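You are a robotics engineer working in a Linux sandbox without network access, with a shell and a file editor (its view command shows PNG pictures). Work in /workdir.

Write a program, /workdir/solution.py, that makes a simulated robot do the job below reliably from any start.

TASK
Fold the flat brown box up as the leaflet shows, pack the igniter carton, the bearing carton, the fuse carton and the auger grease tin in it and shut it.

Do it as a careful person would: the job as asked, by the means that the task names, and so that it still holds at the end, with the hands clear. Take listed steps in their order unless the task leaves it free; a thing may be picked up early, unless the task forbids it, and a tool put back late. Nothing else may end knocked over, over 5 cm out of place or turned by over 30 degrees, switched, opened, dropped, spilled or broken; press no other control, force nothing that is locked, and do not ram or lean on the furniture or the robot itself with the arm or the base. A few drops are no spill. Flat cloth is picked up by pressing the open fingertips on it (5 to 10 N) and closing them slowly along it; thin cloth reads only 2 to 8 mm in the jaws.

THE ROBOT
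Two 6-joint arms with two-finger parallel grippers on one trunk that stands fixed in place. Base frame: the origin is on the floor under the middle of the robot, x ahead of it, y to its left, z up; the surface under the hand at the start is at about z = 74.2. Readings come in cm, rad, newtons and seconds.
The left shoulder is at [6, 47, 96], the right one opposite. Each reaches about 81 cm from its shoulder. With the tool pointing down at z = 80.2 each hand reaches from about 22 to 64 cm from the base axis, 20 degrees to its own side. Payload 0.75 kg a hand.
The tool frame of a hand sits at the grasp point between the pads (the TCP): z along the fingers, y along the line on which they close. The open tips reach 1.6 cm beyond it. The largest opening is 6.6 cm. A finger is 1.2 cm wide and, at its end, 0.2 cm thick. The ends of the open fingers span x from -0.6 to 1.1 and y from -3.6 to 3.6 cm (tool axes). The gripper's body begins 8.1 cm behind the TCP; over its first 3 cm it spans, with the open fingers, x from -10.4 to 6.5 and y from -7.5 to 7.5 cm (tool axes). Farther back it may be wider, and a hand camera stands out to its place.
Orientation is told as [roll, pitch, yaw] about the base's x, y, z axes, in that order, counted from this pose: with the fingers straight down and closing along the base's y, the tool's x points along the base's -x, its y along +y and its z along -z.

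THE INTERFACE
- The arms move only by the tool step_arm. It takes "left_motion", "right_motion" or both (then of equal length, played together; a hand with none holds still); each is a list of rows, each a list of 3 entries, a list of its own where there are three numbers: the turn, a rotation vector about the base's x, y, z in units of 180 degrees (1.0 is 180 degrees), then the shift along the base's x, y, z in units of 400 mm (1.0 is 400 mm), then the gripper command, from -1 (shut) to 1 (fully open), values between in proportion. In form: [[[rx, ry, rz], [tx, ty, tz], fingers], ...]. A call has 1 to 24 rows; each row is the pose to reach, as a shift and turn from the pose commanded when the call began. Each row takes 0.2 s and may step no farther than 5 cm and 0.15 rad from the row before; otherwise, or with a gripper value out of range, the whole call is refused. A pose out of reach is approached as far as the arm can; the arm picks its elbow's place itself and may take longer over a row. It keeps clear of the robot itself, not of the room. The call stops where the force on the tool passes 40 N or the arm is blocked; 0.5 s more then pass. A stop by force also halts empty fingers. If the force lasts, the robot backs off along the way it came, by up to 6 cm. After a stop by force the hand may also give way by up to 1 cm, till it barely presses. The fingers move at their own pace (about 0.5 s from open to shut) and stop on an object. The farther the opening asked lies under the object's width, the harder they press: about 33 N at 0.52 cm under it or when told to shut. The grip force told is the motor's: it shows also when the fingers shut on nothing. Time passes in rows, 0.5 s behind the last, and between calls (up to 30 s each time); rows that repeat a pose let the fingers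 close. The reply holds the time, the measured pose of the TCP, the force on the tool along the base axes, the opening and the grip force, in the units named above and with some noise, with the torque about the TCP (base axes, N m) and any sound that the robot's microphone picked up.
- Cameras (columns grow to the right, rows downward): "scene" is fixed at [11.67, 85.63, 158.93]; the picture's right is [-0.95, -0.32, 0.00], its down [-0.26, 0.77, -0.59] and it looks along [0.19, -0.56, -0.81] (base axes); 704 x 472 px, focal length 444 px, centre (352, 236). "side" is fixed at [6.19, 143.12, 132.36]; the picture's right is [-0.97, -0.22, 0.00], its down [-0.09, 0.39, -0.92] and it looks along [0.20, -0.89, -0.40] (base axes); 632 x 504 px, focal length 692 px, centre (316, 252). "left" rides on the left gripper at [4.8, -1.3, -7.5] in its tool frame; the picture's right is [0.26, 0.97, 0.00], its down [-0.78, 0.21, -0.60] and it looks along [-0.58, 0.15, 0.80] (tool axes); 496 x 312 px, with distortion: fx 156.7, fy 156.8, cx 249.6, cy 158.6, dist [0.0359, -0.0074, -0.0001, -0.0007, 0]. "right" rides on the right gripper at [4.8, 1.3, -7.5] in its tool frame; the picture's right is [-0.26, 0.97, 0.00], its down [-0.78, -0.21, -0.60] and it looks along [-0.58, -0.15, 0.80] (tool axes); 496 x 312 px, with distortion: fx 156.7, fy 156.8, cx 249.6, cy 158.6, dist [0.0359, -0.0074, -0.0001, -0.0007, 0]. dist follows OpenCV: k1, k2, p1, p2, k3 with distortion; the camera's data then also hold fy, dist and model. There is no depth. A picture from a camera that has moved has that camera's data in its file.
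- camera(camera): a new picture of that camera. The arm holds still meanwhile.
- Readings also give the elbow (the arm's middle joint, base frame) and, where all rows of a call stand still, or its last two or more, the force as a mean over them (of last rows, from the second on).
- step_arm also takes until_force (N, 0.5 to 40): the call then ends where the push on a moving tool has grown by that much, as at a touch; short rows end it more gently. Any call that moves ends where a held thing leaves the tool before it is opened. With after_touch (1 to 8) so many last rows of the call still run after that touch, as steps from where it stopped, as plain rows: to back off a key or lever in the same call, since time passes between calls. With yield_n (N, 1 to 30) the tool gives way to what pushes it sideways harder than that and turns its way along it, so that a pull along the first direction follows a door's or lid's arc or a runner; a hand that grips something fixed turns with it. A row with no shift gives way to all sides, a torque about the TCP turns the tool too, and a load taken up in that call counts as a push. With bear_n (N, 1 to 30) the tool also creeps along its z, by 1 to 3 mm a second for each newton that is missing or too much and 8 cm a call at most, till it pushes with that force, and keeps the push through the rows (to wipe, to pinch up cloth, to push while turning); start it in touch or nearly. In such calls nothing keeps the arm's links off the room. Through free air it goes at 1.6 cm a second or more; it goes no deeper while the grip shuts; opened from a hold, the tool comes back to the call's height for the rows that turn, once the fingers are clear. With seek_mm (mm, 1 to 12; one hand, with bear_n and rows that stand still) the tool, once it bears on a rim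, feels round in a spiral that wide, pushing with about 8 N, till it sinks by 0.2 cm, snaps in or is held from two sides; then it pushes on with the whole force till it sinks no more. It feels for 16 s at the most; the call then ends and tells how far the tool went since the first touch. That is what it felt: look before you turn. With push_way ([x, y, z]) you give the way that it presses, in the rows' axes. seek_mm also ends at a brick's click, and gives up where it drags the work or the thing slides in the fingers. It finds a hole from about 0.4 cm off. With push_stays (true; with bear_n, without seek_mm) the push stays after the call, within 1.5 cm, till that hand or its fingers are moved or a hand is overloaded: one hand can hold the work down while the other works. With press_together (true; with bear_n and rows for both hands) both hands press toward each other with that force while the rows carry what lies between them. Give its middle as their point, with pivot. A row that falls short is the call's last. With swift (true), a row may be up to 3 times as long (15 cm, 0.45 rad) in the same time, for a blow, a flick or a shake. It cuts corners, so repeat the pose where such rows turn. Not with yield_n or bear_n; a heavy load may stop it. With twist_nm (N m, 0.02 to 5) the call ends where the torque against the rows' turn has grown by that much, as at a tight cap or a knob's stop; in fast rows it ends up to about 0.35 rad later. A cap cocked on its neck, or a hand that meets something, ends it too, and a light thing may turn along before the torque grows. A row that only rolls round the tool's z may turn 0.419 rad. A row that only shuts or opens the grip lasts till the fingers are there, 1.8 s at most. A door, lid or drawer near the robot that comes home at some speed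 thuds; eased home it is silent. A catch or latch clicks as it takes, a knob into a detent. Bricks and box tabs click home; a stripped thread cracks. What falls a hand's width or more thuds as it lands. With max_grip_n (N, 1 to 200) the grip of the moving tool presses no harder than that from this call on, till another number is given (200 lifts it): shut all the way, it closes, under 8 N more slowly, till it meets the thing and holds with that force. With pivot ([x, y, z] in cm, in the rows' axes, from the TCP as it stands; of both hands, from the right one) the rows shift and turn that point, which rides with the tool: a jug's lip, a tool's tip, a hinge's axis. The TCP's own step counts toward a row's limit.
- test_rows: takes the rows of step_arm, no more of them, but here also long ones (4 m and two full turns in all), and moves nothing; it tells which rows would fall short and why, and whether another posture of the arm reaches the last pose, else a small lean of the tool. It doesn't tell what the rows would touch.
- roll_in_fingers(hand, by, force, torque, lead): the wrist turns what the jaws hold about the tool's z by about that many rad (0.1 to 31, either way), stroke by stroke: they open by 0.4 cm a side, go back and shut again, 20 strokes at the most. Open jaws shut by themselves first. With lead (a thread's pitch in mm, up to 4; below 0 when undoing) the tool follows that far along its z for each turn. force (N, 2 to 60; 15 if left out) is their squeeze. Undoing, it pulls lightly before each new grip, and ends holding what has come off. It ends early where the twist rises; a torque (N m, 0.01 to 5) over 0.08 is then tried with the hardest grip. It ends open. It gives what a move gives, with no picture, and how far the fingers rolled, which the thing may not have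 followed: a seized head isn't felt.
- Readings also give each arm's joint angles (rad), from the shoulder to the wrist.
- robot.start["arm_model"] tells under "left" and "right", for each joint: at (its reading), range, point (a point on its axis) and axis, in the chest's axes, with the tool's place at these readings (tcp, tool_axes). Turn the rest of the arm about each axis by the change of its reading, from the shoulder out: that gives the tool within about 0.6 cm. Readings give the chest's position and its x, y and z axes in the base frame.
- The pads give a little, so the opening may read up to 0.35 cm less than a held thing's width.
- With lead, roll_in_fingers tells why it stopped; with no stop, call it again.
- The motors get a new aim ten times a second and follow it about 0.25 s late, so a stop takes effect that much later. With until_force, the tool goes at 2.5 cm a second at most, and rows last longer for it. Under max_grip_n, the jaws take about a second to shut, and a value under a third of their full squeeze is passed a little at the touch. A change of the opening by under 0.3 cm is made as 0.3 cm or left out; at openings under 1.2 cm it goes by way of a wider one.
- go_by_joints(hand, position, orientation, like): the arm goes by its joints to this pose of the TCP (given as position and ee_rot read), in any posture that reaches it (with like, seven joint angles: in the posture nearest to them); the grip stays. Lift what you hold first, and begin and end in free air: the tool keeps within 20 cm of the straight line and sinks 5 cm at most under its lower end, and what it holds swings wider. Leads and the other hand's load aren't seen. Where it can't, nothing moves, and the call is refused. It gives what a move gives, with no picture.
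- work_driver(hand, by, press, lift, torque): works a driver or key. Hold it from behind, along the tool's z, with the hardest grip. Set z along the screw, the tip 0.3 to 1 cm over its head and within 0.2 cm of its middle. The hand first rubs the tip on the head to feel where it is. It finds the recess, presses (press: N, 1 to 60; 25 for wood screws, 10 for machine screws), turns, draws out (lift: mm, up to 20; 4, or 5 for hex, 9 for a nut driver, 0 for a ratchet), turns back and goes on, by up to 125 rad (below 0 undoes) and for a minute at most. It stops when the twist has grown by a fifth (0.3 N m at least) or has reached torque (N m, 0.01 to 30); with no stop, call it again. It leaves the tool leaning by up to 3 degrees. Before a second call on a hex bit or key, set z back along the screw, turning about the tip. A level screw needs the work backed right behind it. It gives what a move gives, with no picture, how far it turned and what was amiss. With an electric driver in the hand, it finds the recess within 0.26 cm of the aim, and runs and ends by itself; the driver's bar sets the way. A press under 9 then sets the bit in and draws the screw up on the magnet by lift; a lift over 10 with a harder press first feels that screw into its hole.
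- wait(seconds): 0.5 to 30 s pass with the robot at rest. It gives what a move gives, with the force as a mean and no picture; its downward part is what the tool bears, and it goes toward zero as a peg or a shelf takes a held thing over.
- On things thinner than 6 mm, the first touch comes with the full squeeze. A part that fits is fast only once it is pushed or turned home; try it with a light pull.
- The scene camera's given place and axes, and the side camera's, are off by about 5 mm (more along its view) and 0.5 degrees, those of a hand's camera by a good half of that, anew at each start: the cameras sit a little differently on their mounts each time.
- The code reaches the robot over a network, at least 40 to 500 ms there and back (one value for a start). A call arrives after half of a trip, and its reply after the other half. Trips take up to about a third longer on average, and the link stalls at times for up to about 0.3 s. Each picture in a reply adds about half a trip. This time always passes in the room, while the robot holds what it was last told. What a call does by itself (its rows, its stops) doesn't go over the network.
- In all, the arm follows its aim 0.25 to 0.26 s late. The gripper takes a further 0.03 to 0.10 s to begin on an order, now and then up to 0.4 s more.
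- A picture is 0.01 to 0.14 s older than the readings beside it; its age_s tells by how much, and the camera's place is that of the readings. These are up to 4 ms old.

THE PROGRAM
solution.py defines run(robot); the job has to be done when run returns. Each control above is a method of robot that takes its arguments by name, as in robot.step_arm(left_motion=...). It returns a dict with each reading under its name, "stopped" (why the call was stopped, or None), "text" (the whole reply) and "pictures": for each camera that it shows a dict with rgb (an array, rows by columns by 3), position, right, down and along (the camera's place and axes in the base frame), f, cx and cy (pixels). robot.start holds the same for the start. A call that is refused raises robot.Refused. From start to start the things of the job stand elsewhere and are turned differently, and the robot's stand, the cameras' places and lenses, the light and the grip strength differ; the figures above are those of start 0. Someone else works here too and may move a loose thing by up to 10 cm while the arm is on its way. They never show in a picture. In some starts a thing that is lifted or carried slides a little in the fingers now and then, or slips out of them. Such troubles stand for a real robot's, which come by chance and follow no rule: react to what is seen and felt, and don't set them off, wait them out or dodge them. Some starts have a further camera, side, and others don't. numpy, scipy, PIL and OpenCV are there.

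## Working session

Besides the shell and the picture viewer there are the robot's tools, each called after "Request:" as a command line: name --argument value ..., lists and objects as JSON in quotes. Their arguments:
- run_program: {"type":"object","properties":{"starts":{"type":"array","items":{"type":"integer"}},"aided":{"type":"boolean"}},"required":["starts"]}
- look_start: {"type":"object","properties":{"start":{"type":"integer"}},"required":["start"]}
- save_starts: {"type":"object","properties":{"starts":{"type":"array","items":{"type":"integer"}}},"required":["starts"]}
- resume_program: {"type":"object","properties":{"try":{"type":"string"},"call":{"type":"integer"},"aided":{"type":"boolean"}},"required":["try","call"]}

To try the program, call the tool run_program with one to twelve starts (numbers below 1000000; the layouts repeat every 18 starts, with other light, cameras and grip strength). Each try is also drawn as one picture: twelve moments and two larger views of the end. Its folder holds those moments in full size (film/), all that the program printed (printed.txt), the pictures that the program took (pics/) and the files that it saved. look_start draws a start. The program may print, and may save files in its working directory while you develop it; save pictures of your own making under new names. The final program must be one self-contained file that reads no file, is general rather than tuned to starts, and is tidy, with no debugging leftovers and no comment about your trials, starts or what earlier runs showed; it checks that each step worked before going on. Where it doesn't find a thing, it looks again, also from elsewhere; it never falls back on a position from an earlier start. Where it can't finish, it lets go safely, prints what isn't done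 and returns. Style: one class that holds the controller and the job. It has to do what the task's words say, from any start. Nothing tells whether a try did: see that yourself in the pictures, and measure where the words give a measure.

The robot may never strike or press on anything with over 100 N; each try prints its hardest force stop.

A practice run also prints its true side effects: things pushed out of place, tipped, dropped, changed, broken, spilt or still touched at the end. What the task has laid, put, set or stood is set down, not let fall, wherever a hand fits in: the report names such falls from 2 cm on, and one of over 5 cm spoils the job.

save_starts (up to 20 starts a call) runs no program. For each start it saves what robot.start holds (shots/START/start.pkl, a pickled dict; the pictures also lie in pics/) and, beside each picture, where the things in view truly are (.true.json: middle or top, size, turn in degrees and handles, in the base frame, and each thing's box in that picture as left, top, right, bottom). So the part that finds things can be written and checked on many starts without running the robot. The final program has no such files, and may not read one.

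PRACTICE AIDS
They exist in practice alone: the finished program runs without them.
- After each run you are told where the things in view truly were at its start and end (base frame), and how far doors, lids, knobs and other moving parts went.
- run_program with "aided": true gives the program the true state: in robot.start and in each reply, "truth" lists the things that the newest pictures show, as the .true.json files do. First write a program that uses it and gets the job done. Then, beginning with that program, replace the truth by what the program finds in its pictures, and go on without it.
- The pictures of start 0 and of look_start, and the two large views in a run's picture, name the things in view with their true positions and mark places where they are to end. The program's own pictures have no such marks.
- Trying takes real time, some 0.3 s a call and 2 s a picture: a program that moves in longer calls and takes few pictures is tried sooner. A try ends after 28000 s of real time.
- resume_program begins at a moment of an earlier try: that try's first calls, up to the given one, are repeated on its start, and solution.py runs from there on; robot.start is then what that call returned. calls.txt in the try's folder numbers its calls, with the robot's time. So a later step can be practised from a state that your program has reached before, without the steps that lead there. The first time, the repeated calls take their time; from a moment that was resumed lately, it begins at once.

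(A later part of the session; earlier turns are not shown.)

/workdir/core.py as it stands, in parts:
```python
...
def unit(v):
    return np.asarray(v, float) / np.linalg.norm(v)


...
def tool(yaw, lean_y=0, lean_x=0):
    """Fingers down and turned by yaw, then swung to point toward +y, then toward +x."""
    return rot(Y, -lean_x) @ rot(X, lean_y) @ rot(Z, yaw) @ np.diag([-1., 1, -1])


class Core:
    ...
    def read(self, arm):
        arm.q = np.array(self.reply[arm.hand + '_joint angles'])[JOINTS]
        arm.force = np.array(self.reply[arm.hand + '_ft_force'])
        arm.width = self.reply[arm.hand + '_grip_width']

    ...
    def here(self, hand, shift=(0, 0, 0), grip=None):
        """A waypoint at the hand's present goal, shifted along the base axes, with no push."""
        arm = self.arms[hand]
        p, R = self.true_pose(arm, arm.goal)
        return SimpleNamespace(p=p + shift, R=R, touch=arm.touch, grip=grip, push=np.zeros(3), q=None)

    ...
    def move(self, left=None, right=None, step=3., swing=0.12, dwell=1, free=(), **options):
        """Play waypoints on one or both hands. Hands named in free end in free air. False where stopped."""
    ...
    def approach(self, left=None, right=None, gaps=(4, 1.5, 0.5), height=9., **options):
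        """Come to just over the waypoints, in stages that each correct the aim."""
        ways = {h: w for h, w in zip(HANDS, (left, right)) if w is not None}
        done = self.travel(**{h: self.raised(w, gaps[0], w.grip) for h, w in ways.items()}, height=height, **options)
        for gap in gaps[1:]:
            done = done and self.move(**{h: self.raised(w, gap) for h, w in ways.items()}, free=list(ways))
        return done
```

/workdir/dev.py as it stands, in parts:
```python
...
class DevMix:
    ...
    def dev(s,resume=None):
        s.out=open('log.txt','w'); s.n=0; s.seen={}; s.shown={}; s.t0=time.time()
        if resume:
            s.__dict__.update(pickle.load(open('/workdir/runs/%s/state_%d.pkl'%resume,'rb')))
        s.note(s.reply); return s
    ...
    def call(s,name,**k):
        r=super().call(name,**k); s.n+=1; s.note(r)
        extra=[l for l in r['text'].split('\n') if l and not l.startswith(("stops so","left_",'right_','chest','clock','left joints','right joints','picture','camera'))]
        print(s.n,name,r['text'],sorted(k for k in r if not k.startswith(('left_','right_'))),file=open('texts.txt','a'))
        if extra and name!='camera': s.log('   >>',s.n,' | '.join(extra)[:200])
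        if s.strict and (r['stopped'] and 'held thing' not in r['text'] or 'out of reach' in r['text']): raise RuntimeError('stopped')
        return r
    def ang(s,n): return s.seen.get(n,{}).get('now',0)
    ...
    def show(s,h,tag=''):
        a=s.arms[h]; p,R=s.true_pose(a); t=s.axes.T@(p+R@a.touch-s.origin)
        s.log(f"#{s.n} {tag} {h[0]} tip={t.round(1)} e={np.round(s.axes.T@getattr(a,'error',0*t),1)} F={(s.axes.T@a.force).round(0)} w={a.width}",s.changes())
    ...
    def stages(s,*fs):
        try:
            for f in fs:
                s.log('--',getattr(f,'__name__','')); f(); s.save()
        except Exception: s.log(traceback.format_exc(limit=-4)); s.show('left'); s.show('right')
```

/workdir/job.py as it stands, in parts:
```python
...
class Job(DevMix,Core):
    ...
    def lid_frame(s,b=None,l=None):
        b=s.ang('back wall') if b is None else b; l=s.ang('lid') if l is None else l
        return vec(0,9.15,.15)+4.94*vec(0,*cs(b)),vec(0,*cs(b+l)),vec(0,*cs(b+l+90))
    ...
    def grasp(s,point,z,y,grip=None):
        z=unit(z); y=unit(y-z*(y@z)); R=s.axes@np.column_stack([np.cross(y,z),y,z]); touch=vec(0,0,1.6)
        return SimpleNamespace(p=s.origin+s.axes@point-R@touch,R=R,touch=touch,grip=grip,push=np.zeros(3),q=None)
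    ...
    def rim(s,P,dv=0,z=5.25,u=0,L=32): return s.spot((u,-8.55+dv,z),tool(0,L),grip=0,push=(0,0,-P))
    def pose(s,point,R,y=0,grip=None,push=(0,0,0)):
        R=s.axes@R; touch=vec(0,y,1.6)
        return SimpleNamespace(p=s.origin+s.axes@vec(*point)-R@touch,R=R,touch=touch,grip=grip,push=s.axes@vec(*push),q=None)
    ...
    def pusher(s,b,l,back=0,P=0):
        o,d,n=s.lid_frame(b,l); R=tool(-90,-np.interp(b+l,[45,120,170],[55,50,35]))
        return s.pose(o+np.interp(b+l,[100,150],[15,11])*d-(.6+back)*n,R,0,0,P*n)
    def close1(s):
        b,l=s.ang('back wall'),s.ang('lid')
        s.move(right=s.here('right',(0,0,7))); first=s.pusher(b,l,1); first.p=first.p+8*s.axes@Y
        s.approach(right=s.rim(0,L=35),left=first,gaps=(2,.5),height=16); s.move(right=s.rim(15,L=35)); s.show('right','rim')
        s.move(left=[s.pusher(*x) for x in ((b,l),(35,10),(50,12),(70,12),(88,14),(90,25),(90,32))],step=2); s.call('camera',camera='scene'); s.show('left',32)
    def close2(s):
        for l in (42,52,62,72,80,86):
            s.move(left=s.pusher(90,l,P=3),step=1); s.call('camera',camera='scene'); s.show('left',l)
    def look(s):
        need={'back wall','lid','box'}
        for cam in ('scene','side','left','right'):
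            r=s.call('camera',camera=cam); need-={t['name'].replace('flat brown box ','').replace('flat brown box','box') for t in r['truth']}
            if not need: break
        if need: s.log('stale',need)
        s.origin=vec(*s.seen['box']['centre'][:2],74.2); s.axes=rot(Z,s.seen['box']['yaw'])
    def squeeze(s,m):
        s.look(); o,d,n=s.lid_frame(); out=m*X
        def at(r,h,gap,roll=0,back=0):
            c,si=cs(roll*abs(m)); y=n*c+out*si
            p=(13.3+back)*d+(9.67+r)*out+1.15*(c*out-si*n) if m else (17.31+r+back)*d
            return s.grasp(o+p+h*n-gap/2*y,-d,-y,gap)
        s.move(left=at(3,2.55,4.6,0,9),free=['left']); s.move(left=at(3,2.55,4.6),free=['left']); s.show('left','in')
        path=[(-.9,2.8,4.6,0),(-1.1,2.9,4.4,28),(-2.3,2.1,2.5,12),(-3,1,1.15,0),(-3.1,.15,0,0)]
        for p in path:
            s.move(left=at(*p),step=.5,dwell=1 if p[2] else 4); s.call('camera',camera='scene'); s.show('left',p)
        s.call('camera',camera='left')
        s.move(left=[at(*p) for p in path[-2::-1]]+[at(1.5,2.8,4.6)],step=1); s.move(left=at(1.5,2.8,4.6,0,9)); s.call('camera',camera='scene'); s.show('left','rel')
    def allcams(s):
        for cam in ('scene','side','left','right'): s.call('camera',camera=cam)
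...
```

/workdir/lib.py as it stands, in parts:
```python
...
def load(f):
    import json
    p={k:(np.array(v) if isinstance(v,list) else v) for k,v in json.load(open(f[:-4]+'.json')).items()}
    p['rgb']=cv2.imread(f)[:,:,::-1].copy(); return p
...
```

Request:
resume_program --try "052_start4" --call 291 --aided true

```text
start 4: the program ran to its end; ended at 616 s after 47 calls; force stops 0; side effects: spares box is still touched; picture: runs/054_start4/film.png
truly, at the start (base frame, cm): flat brown box middle [36.3, 9.4, 74.3], turned 3.0 degrees; igniter carton middle [39.6, -16.9, 75.3], turned -72.0 degrees; flat brown box inside top [36.3, 9.5, 74.5], turned 3.0 degrees; bearing carton middle [51.0, -24.7, 75.2], turned 140.0 degrees; fuse carton middle [36.7, -28.7, 75.2], turned -78.0 degrees; auger grease tin middle [53.1, -12.3, 75.3], turned -42.0 degrees; flat brown box front wall middle [37.0, -2.2, 74.3], turned to -0.0 degrees (shut 90.0, open 0.0); flat brown box left side middle [23.7, 8.6, 74.3], turned to 0.0 degrees (shut 90.0, open 0.0); flat brown box wall top middle [37.2, -5.0, 74.3], turned to -0.0 degrees (shut 90.0, open 0.0); flat brown box left front ear middle [24.5, -3.1, 74.3], turned to -0.0 degrees (shut 90.0, open 0.0); flat brown box back wall middle [35.7, 21.0, 74.3], turned to -0.0 degrees (shut 90.0, open 0.0); flat brown box right side middle [48.9, 10.1, 74.3], turned to 0.0 degrees (shut 90.0, open 0.0); flat brown box inner wall middle [37.4, -7.8, 74.3], turned to 0.0 degrees (shut 90.0, open 0.0); flat brown box right front ear middle [49.6, -1.6, 74.3], turned to -0.0 degrees (shut 90.0, open 0.0); flat brown box left back ear middle [23.1, 20.2, 74.3], turned to 0.0 degrees (shut 90.0,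 open 0.0); flat brown box right back ear middle [48.2, 21.7, 74.3], turned to 0.0 degrees (shut 90.0, open 0.0)
truly, at the end (base frame, cm): flat brown box middle [35.9, 0.0, 74.3], turned -2.0 degrees; igniter carton middle [39.8, -20.5, 75.3], turned -69.0 degrees; flat brown box inside top [35.9, 0.1, 74.5], turned -2.0 degrees; bearing carton middle [51.0, -24.7, 75.2], turned 140.0 degrees; fuse carton middle [36.7, -28.7, 75.2], turned -78.0 degrees; auger grease tin middle [54.7, -12.2, 75.3], turned -49.0 degrees; flat brown box inner wall middle [35.6, -8.5, 77.0], turned to 99.1 degrees (shut 90.0, open 0.0); flat brown box front wall middle [35.6, -9.2, 76.8], turned to 89.5 degrees (shut 90.0, open 0.0); flat brown box wall top middle [35.6, -8.9, 79.3], turned to 80.0 degrees (shut 90.0, open 0.0); flat brown box lid flap middle [36.8, 27.1, 86.8], turned to 102.6 degrees (shut 90.0, open 0.0); flat brown box left side middle [25.8, 0.3, 76.8], turned to 91.0 degrees (shut 90.0, open 0.0); flat brown box right side middle [46.0, -0.4, 76.8], turned to 89.8 degrees (shut 90.0, open 0.0); flat brown box left back ear middle [28.8, 9.2, 76.8], turned to 86.6 degrees (shut 90.0, open 0.0); flat brown box right back ear middle [43.6, 8.8, 76.8], turned to 85.0 degrees (shut 90.0, open 0.0); flat brown box back wall middle [36.3, 11.3, 75.6], turned to 29.8 degrees (shut 90.0, open 0.0); flat brown box lid middle [36.6, 20.9, 81.0], turned to -0.5 degrees (shut 90.0, open 0.0)
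truly, parts that move: flat brown box front wall turns from 90 (shut) to 0 (open) degrees: -0 at the start, -0 to 89.5 on the way, 89.5 at the end; flat brown box left side turns from 90 (shut) to 0 (open) degrees: 0 at the start, 0 to 91.1 on the way, 91 at the end; flat brown box wall top turns from 90 (shut) to 0 (open) degrees: -0 at the start, -0 to 80 on the way, 80 at the end; flat brown box left front ear turns from 90 (shut) to 0 (open) degrees: -0 at the start, -0 to -0 on the way, -0 at the end; flat brown box back wall turns from 90 (shut) to 0 (open) degrees: -0 at the start, -0 to 29.8 on the way, 29.8 at the end; flat brown box right side turns from 90 (shut) to 0 (open) degrees: 0 at the start, 0 to 89.8 on the way, 89.8 at the end; flat brown box inner wall turns from 90 (shut) to 0 (open) degrees: 0 at the start, 0 to 99.1 on the way, 99.1 at the end; flat brown box right front ear turns from 90 (shut) to 0 (open) degrees: -0 at the start, -0 to 89.6 on the way, 89.6 at the end
```

```bash
cd /workdir && cat $(ls -d runs/* | tail -1)/log.txt
```

```text
-- squeeze_flap
seat 1.0815906026481095 [ 0.   26.46 12.26]
#295 in l tip=[ 0.1 31.4 17.4] e=[ 0.1 -0.1  0. ] F=[ 4. -2.  0.] w=4.98 BW=28 FW=90 IW=99 LBE=87 LFE=90 LLW=97 LS=91 L=9 LF=55 RBE=85 RFE=90 RLW=92 RS=90 WT=80 box=35.9,0,74.3/-2/0
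#300 (1.5, 2.2, 5, -55) l tip=[ 0.  28.8 15.2] e=[ 0.   0.3 -0.1] F=[-3.  5.  2.] w=4.96 BW=25 LBE=86 LF=94
#305 (-0.2, 2.7, 5, -55) l tip=[ 0.1 27.3 14.5] e=[0.1 0.4 0. ] F=[-5.  6.  2.] w=4.94 L=11 LF=119
#310 (-0.9, 2.8, 4.8, -20) l tip=[-0.1 26.  12.6] e=[-0.1  0.  -0. ] F=[2. 1. 3.] w=4.97 L=12 LF=127
#315 (-1.1, 2.8, 4.0, 20) l tip=[-0.2 24.7 11.7] e=[-0.2  0.1 -0. ] F=[0. 1. 3.] w=4.05 L=10 LF=116
   >> 316 stopped in row 3 (left hand): the held thing left the tool; the commanded pose is now the measured one
#321 (-2.2, 2.1, 2.5, 12) l tip=[-0.  24.  11.5] e=[-0.  -0.1  0.3] F=[-0.  0. -4.] w=2.49 LBE=87 L=-2 LF=147
   >> 322 stopped in row 3 (left hand): the held thing left the tool; the commanded pose is now the measured one
#327 (-2.9, 1, 1.15, 0) l tip=[ 0.1 24.  11.1] e=[ 0.1 -0.   0.6] F=[-3.  3. -2.] w=0.99 L=1 LF=165
#332 (-3, 0.15, 0, 0) l tip=[ 0.2 23.9 11.1] e=[ 0.2 -0.3  0.8] F=[-1.  0.  3.] w=0.81 L=4 LF=172
#338 rel l tip=[ 0.  31.7 18.3] e=[ 0.  -0.3  0.2] F=[-1. -1. -3.] w=5.04 BW=30 L=0 LF=103
== saved 338  clock None real 79
```

```bash
cd /workdir && python3 - <<'EOF'
s=open('job.py').read()
i=s.index('    def close2(s):'); j=s.index('    def squeeze(s,m):') if s.index('    def squeeze(s,m):')<s.index('    def look(s):') else s.index('    def look(s):')
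s=s[:i]+'''    def close2(s):
        for l in (42,55):
            s.move(left=s.pusher(90,l,P=2),step=1); s.allcams(); s.show('left',l)
        s.move(right=[s.rim(0,L=35),s.rim(0,-6,9,L=35),s.rim(0,-12,9,L=35)])
        for l in (65,72,80,86,90):
            s.move(left=s.pusher(90,l,P=3),step=1); s.allcams(); s.show('left',l)
        s.move(left=s.pusher(90,90,-.6,P=12),step=1,dwell=4); s.allcams(); s.show('left','press')
    def close3(s):
        s.move(left=s.pusher(90,90,2),step=.5); s.allcams(); s.show('left','up')
        s.move(left=s.here('left',(0,5,12))); s.call('wait',seconds=5); s.allcams(); s.show('left','clear')
'''+s[j:]
s=s.replace("        b,l=s.ang('back wall'),s.ang('lid')\n        s.move(right=s.here('right',(0,0,7))); first","        s.look(); b,l=s.ang('back wall'),s.ang('lid')\n        s.move(right=s.here('right',(0,0,7))); first")
open('job.py','w').write(s)
EOF
cat > solution.py <<'EOF'
import sys; sys.path.insert(0,'/workdir')
from job import *
def run(robot):
    s=Job(robot).dev(('054_start4',338))
    s.call('wait',seconds=.5)
    s.stages(s.close1,s.close2,s.close3)
EOF
python3 dry.py | cut -c1-250
```

```text
-- close1
stale {'box', 'lid', 'back wall'}
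== ok, clock 14 {'right': 'j2<39 j3>79 j5>34 |j4|<49 |j6|<43', 'left': 'j2<16 j3>116 j5>42 |j4|<68 |j6|<141'} 
-- close2
== ok, clock 25 {'left': 'j2<30 j3>106 j5>29 |j4|<67 |j6|<101', 'right': 'j2<38 j3>88 j5>34 |j4|<54 |j6|<8'} 
-- close3
== ok, clock 34 {'left': 'j2<29 j3>105 j5>30 |j4|<54 |j6|<87'} 
```

Request:
resume_program --try "054_start4" --call 338 --aided true

```text
start 4: the program ran to its end; ended at 679 s after 60 calls; force stops 0; side effects: spares box lid is still touched; picture: runs/055_start4/film.png
truly, at the start (base frame, cm): flat brown box middle [36.3, 9.4, 74.3], turned 3.0 degrees; igniter carton middle [39.6, -16.9, 75.3], turned -72.0 degrees; flat brown box inside top [36.3, 9.5, 74.5], turned 3.0 degrees; bearing carton middle [51.0, -24.7, 75.2], turned 140.0 degrees; fuse carton middle [36.7, -28.7, 75.2], turned -78.0 degrees; auger grease tin middle [53.1, -12.3, 75.3], turned -42.0 degrees; flat brown box front wall middle [37.0, -2.2, 74.3], turned to -0.0 degrees (shut 90.0, open 0.0); flat brown box left side middle [23.7, 8.6, 74.3], turned to 0.0 degrees (shut 90.0, open 0.0); flat brown box wall top middle [37.2, -5.0, 74.3], turned to -0.0 degrees (shut 90.0, open 0.0); flat brown box left front ear middle [24.5, -3.1, 74.3], turned to -0.0 degrees (shut 90.0, open 0.0); flat brown box back wall middle [35.7, 21.0, 74.3], turned to -0.0 degrees (shut 90.0, open 0.0); flat brown box right side middle [48.9, 10.1, 74.3], turned to 0.0 degrees (shut 90.0, open 0.0); flat brown box inner wall middle [37.4, -7.8, 74.3], turned to 0.0 degrees (shut 90.0, open 0.0); flat brown box right front ear middle [49.6, -1.6, 74.3], turned to -0.0 degrees (shut 90.0, open 0.0); flat brown box left back ear middle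 [23.1, 20.2, 74.3], turned to 0.0 degrees (shut 90.0, open 0.0); flat brown box right back ear middle [48.2, 21.7, 74.3], turned to 0.0 degrees (shut 90.0, open 0.0)
truly, at the end (base frame, cm): flat brown box middle [35.8, -1.3, 74.3], turned -2.0 degrees; igniter carton middle [39.8, -20.5, 75.3], turned -69.0 degrees; flat brown box inside top [35.8, -1.1, 74.5], turned -2.0 degrees; bearing carton middle [51.0, -24.7, 75.2], turned 140.0 degrees; fuse carton middle [36.7, -28.7, 75.2], turned -78.0 degrees; auger grease tin middle [54.7, -12.2, 75.3], turned -49.0 degrees; flat brown box lid flap middle [35.9, 0.8, 92.7], turned to 100.9 degrees (shut 90.0, open 0.0); flat brown box lid middle [36.1, 6.4, 86.3], turned to 57.8 degrees (shut 90.0, open 0.0); flat brown box wall top middle [35.5, -10.1, 79.3], turned to 80.2 degrees (shut 90.0, open 0.0); flat brown box left lid wing middle [26.6, 4.9, 85.7], turned to 97.1 degrees (shut 90.0, open 0.0); flat brown box right lid wing middle [45.7, 4.2, 85.7], turned to 91.4 degrees (shut 90.0, open 0.0); flat brown box front wall middle [35.5, -10.4, 76.8], turned to 89.5 degrees (shut 90.0, open 0.0); flat brown box inner wall middle [35.5, -9.7, 77.0], turned to 98.8 degrees (shut 90.0, open 0.0); flat brown box back wall middle [36.2, 9.1, 76.5], turned to 59.7 degrees (shut 90.0, open 0.0); flat brown box left back ear middle [28.8, 7.9, 76.8], turned to 88.3 degrees (shut 90.0, open 0.0); flat brown box right back ear middle [43.6, 7.4, 76.8], turned to 87.6 degrees (shut 90.0, open 0.0)
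truly, parts that move: flat brown box front wall turns from 90 (shut) to 0 (open) degrees: -0 at the start, -0 to 90.5 on the way, 89.5 at the end; flat brown box left side turns from 90 (shut) to 0 (open) degrees: 0 at the start, 0 to 91.1 on the way, 90.9 at the end; flat brown box wall top turns from 90 (shut) to 0 (open) degrees: -0 at the start, -0 to 80.2 on the way, 80.2 at the end; flat brown box left front ear turns from 90 (shut) to 0 (open) degrees: -0 at the start, -0 to -0 on the way, -0 at the end; flat brown box back wall turns from 90 (shut) to 0 (open) degrees: -0 at the start, -0 to 90.5 on the way, 59.7 at the end; flat brown box right side turns from 90 (shut) to 0 (open) degrees: 0 at the start, 0 to 89.8 on the way, 89.8 at the end; flat brown box inner wall turns from 90 (shut) to 0 (open) degrees: 0 at the start, 0 to 99.1 on the way, 98.8 at the end; flat brown box right front ear turns from 90 (shut) to 0 (open) degrees: -0 at the start, -0 to -0 on the way, -0 at the end
```

```bash
cd /workdir && cat $(ls -d runs/* | tail -1)/log.txt
```

```text
-- close1
#344 rim r tip=[-0.4 -8.7  4.7] e=[-0.3 -0.1 -0.6] F=[-6. -4. 11.] w=0.0 BW=29 FW=90 IW=99 LBE=86 LFE=90 LLW=97 LS=91 L=-1 LF=103 RBE=85 RFE=90 RLW=92 RS=90 WT=80 box=35.7,-0.4,74.3/-2/0
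#346 32 l tip=[ 0.1  2.7 16.6] e=[ 0.1  0.1 -0.1] F=[-3.  4.  1.] w=0.0 BW=90 L=28
== saved 346  clock None real 22
-- close2
#351 42 l tip=[-0.1  1.3 14.7] e=[-0.1  0.  -0.1] F=[-3.  5.  2.] w=0.0 L=39
#356 55 l tip=[-0.3  0.2 12. ] e=[-0.3  0.  -0.1] F=[-3.  4.  2.] w=0.0 L=52 LF=102
#362 65 l tip=[-0.4 -0.5 10. ] e=[-0.4  0.1 -0.3] F=[-3.  4.  2.] w=0.0 LBE=90 L=62 box=35.8,-0.8,74.3/-2/0
#367 72 l tip=[-0.2 -1.   8.6] e=[-0.2  0.1 -0.5] F=[-4.  4.  2.] w=0.0 L=72
#372 80 l tip=[-0.3 -1.4  7. ] e=[-0.3  0.1 -0.6] F=[-4.  5.  1.] w=0.0 L=82
#377 86 l tip=[-0.2 -1.6  6. ] e=[-0.2  0.2 -0.5] F=[-2.  2.  4.] w=0.0 L=88
#382 90 l tip=[-0.1 -1.7  5.4] e=[-0.1  0.2 -0.3] F=[-2.  3.  2.] w=0.0 L=92
#387 press l tip=[-0.1 -1.8  5.3] e=[-0.1  0.1  0.2] F=[-4.  5. 19.] w=0.0 box=35.9,-1.1,74.3/-2/0
== saved 387  clock None real 82
-- close3
#392 up l tip=[-0.2 -1.8  7.4] e=[-0.1  0.1 -0.3] F=[ 1. -0. -2.] w=0.0 LBE=89 L=83 LF=101
#398 clear l tip=[-0.3  3.2 19.1] e=[-0.3  0.1 -0.8] F=[ 2. -2. -1.] w=0.0 BW=60 LBE=88 L=58 RBE=88 RLW=91
== saved 398  clock None real 107
```

```bash
cd /workdir && cat > solution.py <<'EOF'
import sys; sys.path.insert(0,'/workdir')
from job import *
def run(robot):
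    s=Job(robot).dev(('055_start4',387))
    s.call('wait',seconds=.5)
    def t():
        s.move(left=s.pusher(90,90,-.6,P=25),step=1,dwell=4); s.allcams(); s.show('left','press')
        for i in range(4): s.call('wait',seconds=30)
        s.move(left=s.pusher(90,90,2),step=.5); s.allcams(); s.show('left','up')
        s.move(left=[s.pusher(90,60,2),s.pusher(70,40,4),s.pusher(50,30,4)]); s.call('wait',seconds=3); s.allcams(); s.show('left','clear')
        s.call('wait',seconds=30); s.allcams(); s.show('left','clear')
    s.stages(t)
EOF
python3 dry.py | cut -c1-250; python3 - <<'EOF'
import pickle
S=pickle.load(open('/workdir/runs/055_start4/state_387.pkl','rb'))
for k,v in S['seen'].items(): print(k,{a:b for a,b in v.items() if a not in('name','box','in_picture')})
EOF
```

```text
-- t
== ok, clock 160 {'left': 'j2<40 j3>86 j5>34 |j4|<65 |j6|<113'} 
box {'centre': [35.9, -1.1, 74.3], 'size': [20.3, 18.3, 0.3], 'yaw': -2.0, 'tilt': 0, 'foot_top_z': [74.2, 74.5]}
igniter carton {'centre': [39.8, -20.5, 75.3], 'size': [11.0, 3.2, 2.2], 'yaw': -69.0, 'tilt': 0, 'foot_top_z': [74.2, 76.4]}
inside {'top': [35.8, -0.7, 74.5], 'size': [17.6, 14.6], 'yaw': -2.0}
bearing carton {'centre': [51.0, -24.7, 75.2], 'size': [4.6, 4.6, 2.0], 'yaw': 140.0, 'tilt': 0, 'foot_top_z': [74.2, 76.2]}
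fuse carton {'centre': [36.7, -28.7, 75.2], 'size': [6.2, 3.8, 2.0], 'yaw': -78.0, 'tilt': 0, 'foot_top_z': [74.2, 76.2]}
auger grease tin {'centre': [54.7, -12.2, 75.3], 'size': [4.8, 4.8, 2.1], 'yaw': -49.0, 'tilt': 0, 'foot_top_z': [74.2, 76.3]}
front wall {'centre': [35.6, -10.3, 76.8], 'moves': 'turns', 'axis': [-1.0, 0.04, 0.0], 'pivot': [35.6, -10.2, 74.3], 'now': 89.5, 'shut_open': [90.0, 0.0]}
left side {'centre': [25.8, -0.7, 76.8], 'moves': 'turns', 'axis': [0.04, 1.0, 0.0], 'pivot': [25.8, -0.7, 74.3], 'now': 90.9, 'shut_open': [90.0, 0.0]}
wall top {'centre': [35.6, -9.9, 79.3], 'moves': 'turns', 'axis': [-1.0, 0.04, 0.0], 'pivot': [35.6, -10.3, 79.2], 'now': 80.2, 'shut_open': [90.0, 0.0]}
left front ear {'centre': [28.4, -1.2, 76.8], 'handles': [[30.7, -1.2, 75.8]], 'moves': 'turns', 'axis': [-0.01, 0.0, 1.0], 'pivot': [25.5, -1.2, 76.9], 'now': 89.6, 'shut_open': [90.0, 0.0]}
back wall {'centre': [36.1, 8.2, 76.8], 'moves': 'turns', 'axis': [1.0, -0.04, 0.0], 'pivot': [36.1, 8.2, 74.3], 'now': 90.5, 'shut_open': [90.0, 0.0]}
right side {'centre': [46.1, -1.5, 76.8], 'moves': 'turns', 'axis': [-0.04, -1.0, 0.0], 'pivot': [46.1, -1.5, 74.3], 'now': 89.8, 'shut_open': [90.0, 0.0]}
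inner wall {'centre': [35.6, -9.5, 77.0], 'handles': [[35.6, -9.5, 75.3]], 'moves': 'turns', 'axis': [-1.0, 0.04, 0.0], 'pivot': [35.6, -9.6, 79.4], 'now': 98.8, 'shut_open': [90.0, 0.0]}
right front ear {'centre': [42.8, -9.1, 76.8], 'handles': [[40.5, -9.0, 76.4]], 'moves': 'turns', 'axis': [0.0, 0.0, -1.0], 'pivot': [45.7, -9.2, 76.9], 'now': 89.6, 'shut_open': [90.0, 0.0]}
left back ear {'centre': [28.9, 8.1, 76.8], 'handles': [[30.9, 8.0, 75.7]], 'moves': 'turns', 'axis': [-0.02, 0.0, -1.0], 'pivot': [26.1, 8.2, 76.9], 'now': 90.0, 'shut_open': [90.0, 0.0]}
right back ear {'centre': [43.5, 8.6, 76.8], 'handles': [[41.4, 8.8, 76.4]], 'moves': 'turns', 'axis': [0.0, 0.0, 1.0], 'pivot': [46.2, 8.2, 76.9], 'now': 84.9, 'shut_open': [90.0, 0.0]}
lid {'centre': [35.9, -0.6, 78.9], 'moves': 'turns', 'axis': [1.0, -0.04, 0.0], 'pivot': [36.3, 8.0, 79.2], 'now': 92.0, 'shut_open': [90.0, 0.0]}
right lid wing {'centre': [45.5, -1.3, 77.6], 'handles': [[45.4, -2.5, 76.3]], 'moves': 'turns', 'axis': [0.04, 1.0, -0.03], 'pivot': [45.6, -0.9, 79.5], 'now': 91.6, 'shut_open': [90.0, 0.0]}
left lid wing {'centre': [26.5, -0.5, 77.0], 'handles': [[26.6, -1.6, 75.5]], 'moves': 'turns', 'axis': [-0.04, -1.0, -0.04], 'pivot': [26.2, -0.3, 78.9], 'now': 97.1, 'shut_open': [90.0, 0.0]}
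lid flap {'centre': [35.6, -8.7, 76.5], 'handles': [[35.6, -8.4, 75.3]], 'moves': 'turns', 'axis': [1.0, -0.04, 0.0], 'pivot': [35.6, -9.2, 78.5], 'now': 102.0, 'shut_open': [90.0, 0.0]}
box leaflet {'centre': [76.3, 11.2, 87.5], 'size': [42.0, 19.3, 26.5], 'yaw': -80.0, 'tilt': 0, 'foot_top_z': [74.2, 100.7]}
```

Request:
resume_program --try "055_start4" --call 387 --aided true

```text
start 4: the program ran to its end; ended at 840 s after 26 calls; force stops 0; side effects: none; picture: runs/056_start4/film.png
truly, at the start (base frame, cm): flat brown box middle [36.3, 9.4, 74.3], turned 3.0 degrees; igniter carton middle [39.6, -16.9, 75.3], turned -72.0 degrees; flat brown box inside top [36.3, 9.5, 74.5], turned 3.0 degrees; bearing carton middle [51.0, -24.7, 75.2], turned 140.0 degrees; fuse carton middle [36.7, -28.7, 75.2], turned -78.0 degrees; auger grease tin middle [53.1, -12.3, 75.3], turned -42.0 degrees; flat brown box front wall middle [37.0, -2.2, 74.3], turned to -0.0 degrees (shut 90.0, open 0.0); flat brown box left side middle [23.7, 8.6, 74.3], turned to 0.0 degrees (shut 90.0, open 0.0); flat brown box wall top middle [37.2, -5.0, 74.3], turned to -0.0 degrees (shut 90.0, open 0.0); flat brown box left front ear middle [24.5, -3.1, 74.3], turned to -0.0 degrees (shut 90.0, open 0.0); flat brown box back wall middle [35.7, 21.0, 74.3], turned to -0.0 degrees (shut 90.0, open 0.0); flat brown box right side middle [48.9, 10.1, 74.3], turned to 0.0 degrees (shut 90.0, open 0.0); flat brown box inner wall middle [37.4, -7.8, 74.3], turned to 0.0 degrees (shut 90.0, open 0.0); flat brown box right front ear middle [49.6, -1.6, 74.3], turned to -0.0 degrees (shut 90.0, open 0.0); flat brown box left back ear middle [23.1, 20.2, 74.3],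 turned to 0.0 degrees (shut 90.0, open 0.0); flat brown box right back ear middle [48.2, 21.7, 74.3], turned to 0.0 degrees (shut 90.0, open 0.0)
truly, at the end (base frame, cm): flat brown box middle [35.8, -1.3, 74.3], turned -2.0 degrees; igniter carton middle [39.8, -20.5, 75.3], turned -69.0 degrees; flat brown box inside top [35.8, -1.1, 74.5], turned -2.0 degrees; bearing carton middle [51.0, -24.7, 75.2], turned 140.0 degrees; fuse carton middle [36.7, -28.7, 75.2], turned -78.0 degrees; auger grease tin middle [54.7, -12.2, 75.3], turned -49.0 degrees; flat brown box wall top middle [35.5, -10.1, 79.3], turned to 80.3 degrees (shut 90.0, open 0.0); flat brown box front wall middle [35.5, -10.4, 76.8], turned to 89.5 degrees (shut 90.0, open 0.0); flat brown box lid middle [36.2, 7.8, 86.4], turned to 57.7 degrees (shut 90.0, open 0.0); flat brown box inner wall middle [35.5, -9.7, 77.0], turned to 98.8 degrees (shut 90.0, open 0.0); flat brown box lid flap middle [36.0, 3.0, 93.4], turned to 100.0 degrees (shut 90.0, open 0.0); flat brown box left lid wing middle [26.6, 6.3, 86.0], turned to 97.0 degrees (shut 90.0, open 0.0); flat brown box right lid wing middle [45.8, 5.5, 86.0], turned to 90.3 degrees (shut 90.0, open 0.0); flat brown box back wall middle [36.2, 9.4, 76.3], turned to 52.9 degrees (shut 90.0, open 0.0); flat brown box right back ear middle [43.6, 7.4, 76.8], turned to 87.1 degrees (shut 90.0, open 0.0); flat brown box left back ear middle [28.8, 7.9, 76.8], turned to 87.9 degrees (shut 90.0, open 0.0)
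truly, parts that move: flat brown box front wall turns from 90 (shut) to 0 (open) degrees: -0 at the start, -0 to 90.5 on the way, 89.5 at the end; flat brown box left side turns from 90 (shut) to 0 (open) degrees: 0 at the start, 0 to 91 on the way, 90.9 at the end; flat brown box wall top turns from 90 (shut) to 0 (open) degrees: -0 at the start, -0 to 80.3 on the way, 80.3 at the end; flat brown box left front ear turns from 90 (shut) to 0 (open) degrees: -0 at the start, -0 to -0 on the way, -0 at the end; flat brown box back wall turns from 90 (shut) to 0 (open) degrees: -0 at the start, -0 to 90.6 on the way, 52.9 at the end; flat brown box right side turns from 90 (shut) to 0 (open) degrees: 0 at the start, 0 to 89.8 on the way, 89.7 at the end; flat brown box inner wall turns from 90 (shut) to 0 (open) degrees: 0 at the start, 0 to 99.1 on the way, 98.8 at the end; flat brown box right front ear turns from 90 (shut) to 0 (open) degrees: -0 at the start, -0 to -0 on the way, -0 at the end
```

```bash
cd /workdir && cat $(ls -d runs/* | tail -1)/log.txt
```

```text
-- t
#393 press l tip=[-0.1 -1.8  5.3] e=[-0.1  0.   0.2] F=[-2.  3. 32.] w=0.0 BW=90 FW=90 IW=99 LBE=90 LFE=90 LLW=97 LS=91 L=92 LF=103 RBE=85 RFE=90 RLW=91 RS=90 WT=80 box=35.9,-1.1,74.3/-2/0
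#402 up l tip=[-0.2 -1.8  7.2] e=[-0.2  0.  -0.5] F=[ 0.  1. -2.] w=0.0 LBE=89 L=84 LF=100 RLW=90
#408 clear l tip=[-0.3 19.4 17.4] e=[-0.2 -0.1 -0.5] F=[ 3. -2. -2.] w=0.0 BW=53 LBE=88 L=58 RBE=87
#413 clear l tip=[-0.3 19.5 17.8] e=[-0.2 -0.1 -0.5] F=[ 1. -0.  0.] w=0.0 
== saved 413  clock None real 191
```

```bash
cd /workdir && cat >> job.py <<'EOF'
    def pusher(s,b,l,back=0,P=0):
        o,d,n=s.lid_frame(b,l); R=tool(-90,-np.interp(b+l,[45,120,170],[55,50,50]))
        return s.pose(o+np.interp(b+l,[90,140],[14,8])*d-(.6+back)*n,R,0,0,P*n)
    def corner(s,l,a,slack=0,back=0,ra=2.6,rb=2.7,P=0):
        o,d,n=s.lid_frame(90,l); end=o+17.31*d; c,si=cs(a)
        A=end-ra*d-.15*n; B=end+rb*(c*d+si*n)+.15*(si*d-c*n); y=unit(A-B); B=B-slack*y; z=np.cross(y,X)
        w=s.grasp((A+B)/2-back*z,z,y,np.linalg.norm(A-B)); w.push=s.axes@(P*n); return w
    def shut1(s):
        s.look(); b,l=s.ang('back wall'),s.ang('lid')
        s.move(right=s.here('right',(0,0,7))); first=s.pusher(b,l,1); first.p=first.p+8*s.axes@Y
        s.approach(right=s.rim(0,L=42),left=first,gaps=(2,.5),height=16); s.move(right=s.rim(15,L=42)); s.show('right','rim')
        s.move(left=[s.pusher(*x) for x in ((b,l),(35,10),(50,12),(70,12),(88,14),(90,25),(90,32),(90,42),(90,52))],step=2); s.allcams(); s.show('left',52)
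        s.move(right=[s.rim(0,L=42),s.rim(0,-6,8,L=42),s.rim(0,-9,12,L=42)],free=['right'])
        s.move(left=[s.pusher(90,l,P=2) for l in (60,66)],step=1); s.allcams(); s.look(); s.show('left',66)
    def shut2(s):
        s.move(right=[s.corner(66,55,1.5,7),s.corner(66,55,1.5,3)],free=['right']); s.move(right=s.corner(70,55,1.3),step=1); s.allcams(); s.show('right','over')
        def stop(gap,z): return s.pose((0,9.3+.6+gap,z),tool(-90,-30),0,OPEN)
        s.move(left=[s.pusher(90,66,2),stop(2.5,8),stop(1.5,3)],free=['left']); s.move(left=stop(-.1,3),step=.5); s.allcams(); s.show('left','stop')
        s.move(right=[s.corner(70,55)]+[s.corner(70,a) for a in (70,85,97,107)],step=.6); s.allcams(); s.show('right','bent')
        s.move(right=s.corner(79,107),step=.5); s.allcams(); s.show('right','in')
    def shut3(s):
        s.move(right=[s.corner(79.5,85),s.corner(80,55,1),s.corner(86,55,1.3)],step=.6); s.allcams(); s.show('right','down')
        s.move(right=s.corner(93,55,1.3,P=8),step=.5,dwell=4); s.allcams(); s.show('right','home')
        s.move(right=s.here('right',(0,-2,8)),left=s.here('left',(0,4,8)),step=1); s.allcams(); s.show('right','clear')
        for i in range(2): s.call('wait',seconds=30); s.allcams(); s.show('right','later')
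EOF
cat > solution.py <<'EOF'
import sys; sys.path.insert(0,'/workdir')
from job import *
def run(robot):
    s=Job(robot).dev(('052_start4',291))
    s.call('wait',seconds=.5)
    s.stages(s.shut1,s.shut2,s.shut3)
EOF
python3 dry.py | cut -c1-250
```

```text
-- shut1
stale {'back wall', 'lid', 'box'}
stale {'back wall', 'lid', 'box'}
== ok, clock 21 {'right': 'j2<39 j3>79 j5>33 |j4|<68 |j6|<43', 'left': 'j2<24 j3>93 j5>39 |j4|<85 |j6|<147'} 
-- shut2
== ok, clock 33 {'right': 'j2<47 j3>39 j5>33 |j4|<67 |j6|<50', 'left': 'j2<24 j3>119 j5>30 |j4|<81 |j6|<120'} 
-- shut3
== ok, clock 100 {'right': 'j2<42 j3>72 j5>35 |j4|<53 |j6|<39', 'left': 'j2<22 j3>122 j5>31 |j4|<55 |j6|<102'} 
```

Request:
resume_program --try "052_start4" --call 291 --aided true

```text
start 4: the program ran to its end; ended at 704 s after 66 calls; force stops 0; side effects: none; picture: runs/057_start4/film.png
truly, at the start (base frame, cm): flat brown box middle [36.3, 9.4, 74.3], turned 3.0 degrees; igniter carton middle [39.6, -16.9, 75.3], turned -72.0 degrees; flat brown box inside top [36.3, 9.5, 74.5], turned 3.0 degrees; bearing carton middle [51.0, -24.7, 75.2], turned 140.0 degrees; fuse carton middle [36.7, -28.7, 75.2], turned -78.0 degrees; auger grease tin middle [53.1, -12.3, 75.3], turned -42.0 degrees; flat brown box front wall middle [37.0, -2.2, 74.3], turned to -0.0 degrees (shut 90.0, open 0.0); flat brown box left side middle [23.7, 8.6, 74.3], turned to 0.0 degrees (shut 90.0, open 0.0); flat brown box wall top middle [37.2, -5.0, 74.3], turned to -0.0 degrees (shut 90.0, open 0.0); flat brown box left front ear middle [24.5, -3.1, 74.3], turned to -0.0 degrees (shut 90.0, open 0.0); flat brown box back wall middle [35.7, 21.0, 74.3], turned to -0.0 degrees (shut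 90.0, open 0.0); flat brown box right side middle [48.9, 10.1, 74.3], turned to 0.0 degrees (shut 90.0, open 0.0); flat brown box inner wall middle [37.4, -7.8, 74.3], turned to 0.0 degrees (shut 90.0, open 0.0); flat brown box right front ear middle [49.6, -1.6, 74.3], turned to -0.0 degrees (shut 90.0, open 0.0); flat brown box left back ear middle [23.1, 20.2, 74.3], turned to 0.0 degrees (shut 90.0, open 0.0); flat brown box right back ear middle [48.2, 21.7, 74.3], turned to 0.0 degrees (shut 90.0, open 0.0)
truly, at the end (base frame, cm): flat brown box middle [36.0, -0.8, 74.3], turned -2.0 degrees; igniter carton middle [39.8, -20.5, 75.3], turned -69.0 degrees; flat brown box inside top [36.0, -0.7, 74.5], turned -2.0 degrees; bearing carton middle [51.0, -24.7, 75.2], turned 140.0 degrees; fuse carton middle [36.7, -28.7, 75.2], turned -78.0 degrees; auger grease tin middle [54.7, -12.2, 75.3], turned -49.0 degrees; flat brown box wall top middle [35.6, -9.7, 79.3], turned to 80.3 degrees (shut 90.0, open 0.0); flat brown box inner wall middle [35.7, -9.3, 77.0], turned to 98.7 degrees (shut 90.0, open 0.0); flat brown box front wall middle [35.6, -10.0, 76.8], turned to 89.5 degrees (shut 90.0, open 0.0); flat brown box lid flap middle [35.7, -8.8, 76.6], turned to 85.2 degrees (shut 90.0, open 0.0); flat brown box back wall middle [36.3, 8.4, 76.8], turned to 87.6 degrees (shut 90.0, open 0.0); flat brown box lid middle [36.0, -0.1, 78.9], turned to 94.6 degrees (shut 90.0, open 0.0); flat brown box left side middle [25.9, -0.4, 76.8], turned to 91.0 degrees (shut 90.0, open 0.0); flat brown box right side middle [46.1, -1.2, 76.8], turned to 89.8 degrees (shut 90.0, open 0.0); box leaflet middle [76.3, 11.2, 87.5], turned -80.0 degrees
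truly, parts that move: flat brown box front wall turns from 90 (shut) to 0 (open) degrees: -0 at the start, -0 to 89.7 on the way, 89.5 at the end; flat brown box left side turns from 90 (shut) to 0 (open) degrees: 0 at the start, 0 to 91.1 on the way, 91 at the end; flat brown box wall top turns from 90 (shut) to 0 (open) degrees: -0 at the start, -0 to 80.3 on the way, 80.3 at the end; flat brown box left front ear turns from 90 (shut) to 0 (open) degrees: -0 at the start, -0 to -0 on the way, -0 at the end; flat brown box back wall turns from 90 (shut) to 0 (open) degrees: -0 at the start, -0 to 90.5 on the way, 87.6 at the end; flat brown box right side turns from 90 (shut) to 0 (open) degrees: 0 at the start, 0 to 89.8 on the way, 89.8 at the end; flat brown box inner wall turns from 90 (shut) to 0 (open) degrees: 0 at the start, 0 to 99.1 on the way, 98.7 at the end; flat brown box right front ear turns from 90 (shut) to 0 (open) degrees: -0 at the start, -0 to -0 on the way, -0 at the end
```

```bash
cd /workdir && cat $(ls -d runs/* | tail -1)/log.txt
```

```text
-- shut1
#298 rim r tip=[-0.5 -8.9  4.9] e=[-0.5 -0.3 -0.3] F=[ 1. -2. 10.] w=0.0 BW=28 FW=90 IW=99 LBE=86 LFE=90 LLW=97 LS=91 L=9 LF=55 RBE=85 RFE=90 RLW=92 RS=90 WT=80 box=35.7,-0.2,74.3/-2/0
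#303 52 l tip=[ 0.   3.2 10.6] e=[0.  0.  0.1] F=[-2.  3.  4.] w=0.0 BW=90 LBE=90 L=48 RBE=90
#310 66 l tip=[0.2 2.4 8.8] e=[ 0.  -0.  -0.1] F=[-2.  3.  4.] w=0.0 L=66
== saved 310  clock None real 34
-- shut2
#316 over r tip=[-0.  -7.7 10.1] e=[-0.  -0.1  0.3] F=[1. 1. 3.] w=6.38 L=67
#322 stop l tip=[0.  9.7 2.9] e=[ 0.  -0.1 -0.1] F=[-4.  3.  2.] w=6.59 
#327 bent r tip=[ 0.1 -6.2  9.4] e=[ 0.1 -0.2  0.1] F=[ 4.  0. -1.] w=3.39 BW=85 LBE=89 L=74 LF=95 RBE=89 box=35.8,-0.5,74.3/-2/0
#332 in r tip=[ 0.2 -6.7  7.1] e=[ 0.2 -0.2  0.2] F=[-0. -3.  3.] w=3.37 BW=86 L=82 LF=96 RLW=91 box=36.1,-0.4,74.3/-2/0
== saved 332  clock None real 75
-- shut3
#337 down r tip=[-0.1 -8.3  5.5] e=[-0.1 -0.   0.5] F=[1. 1. 4.] w=6.19 BW=87 LLW=96 L=86 LF=91 box=36,-0.7,74.3/-2/0
#342 home r tip=[-0.3 -8.7  2.6] e=[-0.3 -0.5 -0.3] F=[ 1. -0.  6.] w=6.22 BW=88 LBE=90 L=95 LF=85
#347 clear r tip=[ -0.1 -10.5  10.7] e=[-0.2 -0.4 -0.2] F=[ 1.  2. -2.] w=6.17 
#352 later r tip=[  0.1 -10.4  11.3] e=[-0.2 -0.4 -0.2] F=[ 2.  1. -1.] w=6.17 
#357 later r tip=[  0.1 -10.4  11.6] e=[-0.2 -0.4 -0.2] F=[-0.  1.  0.] w=6.17 
== saved 357  clock None real 130
```

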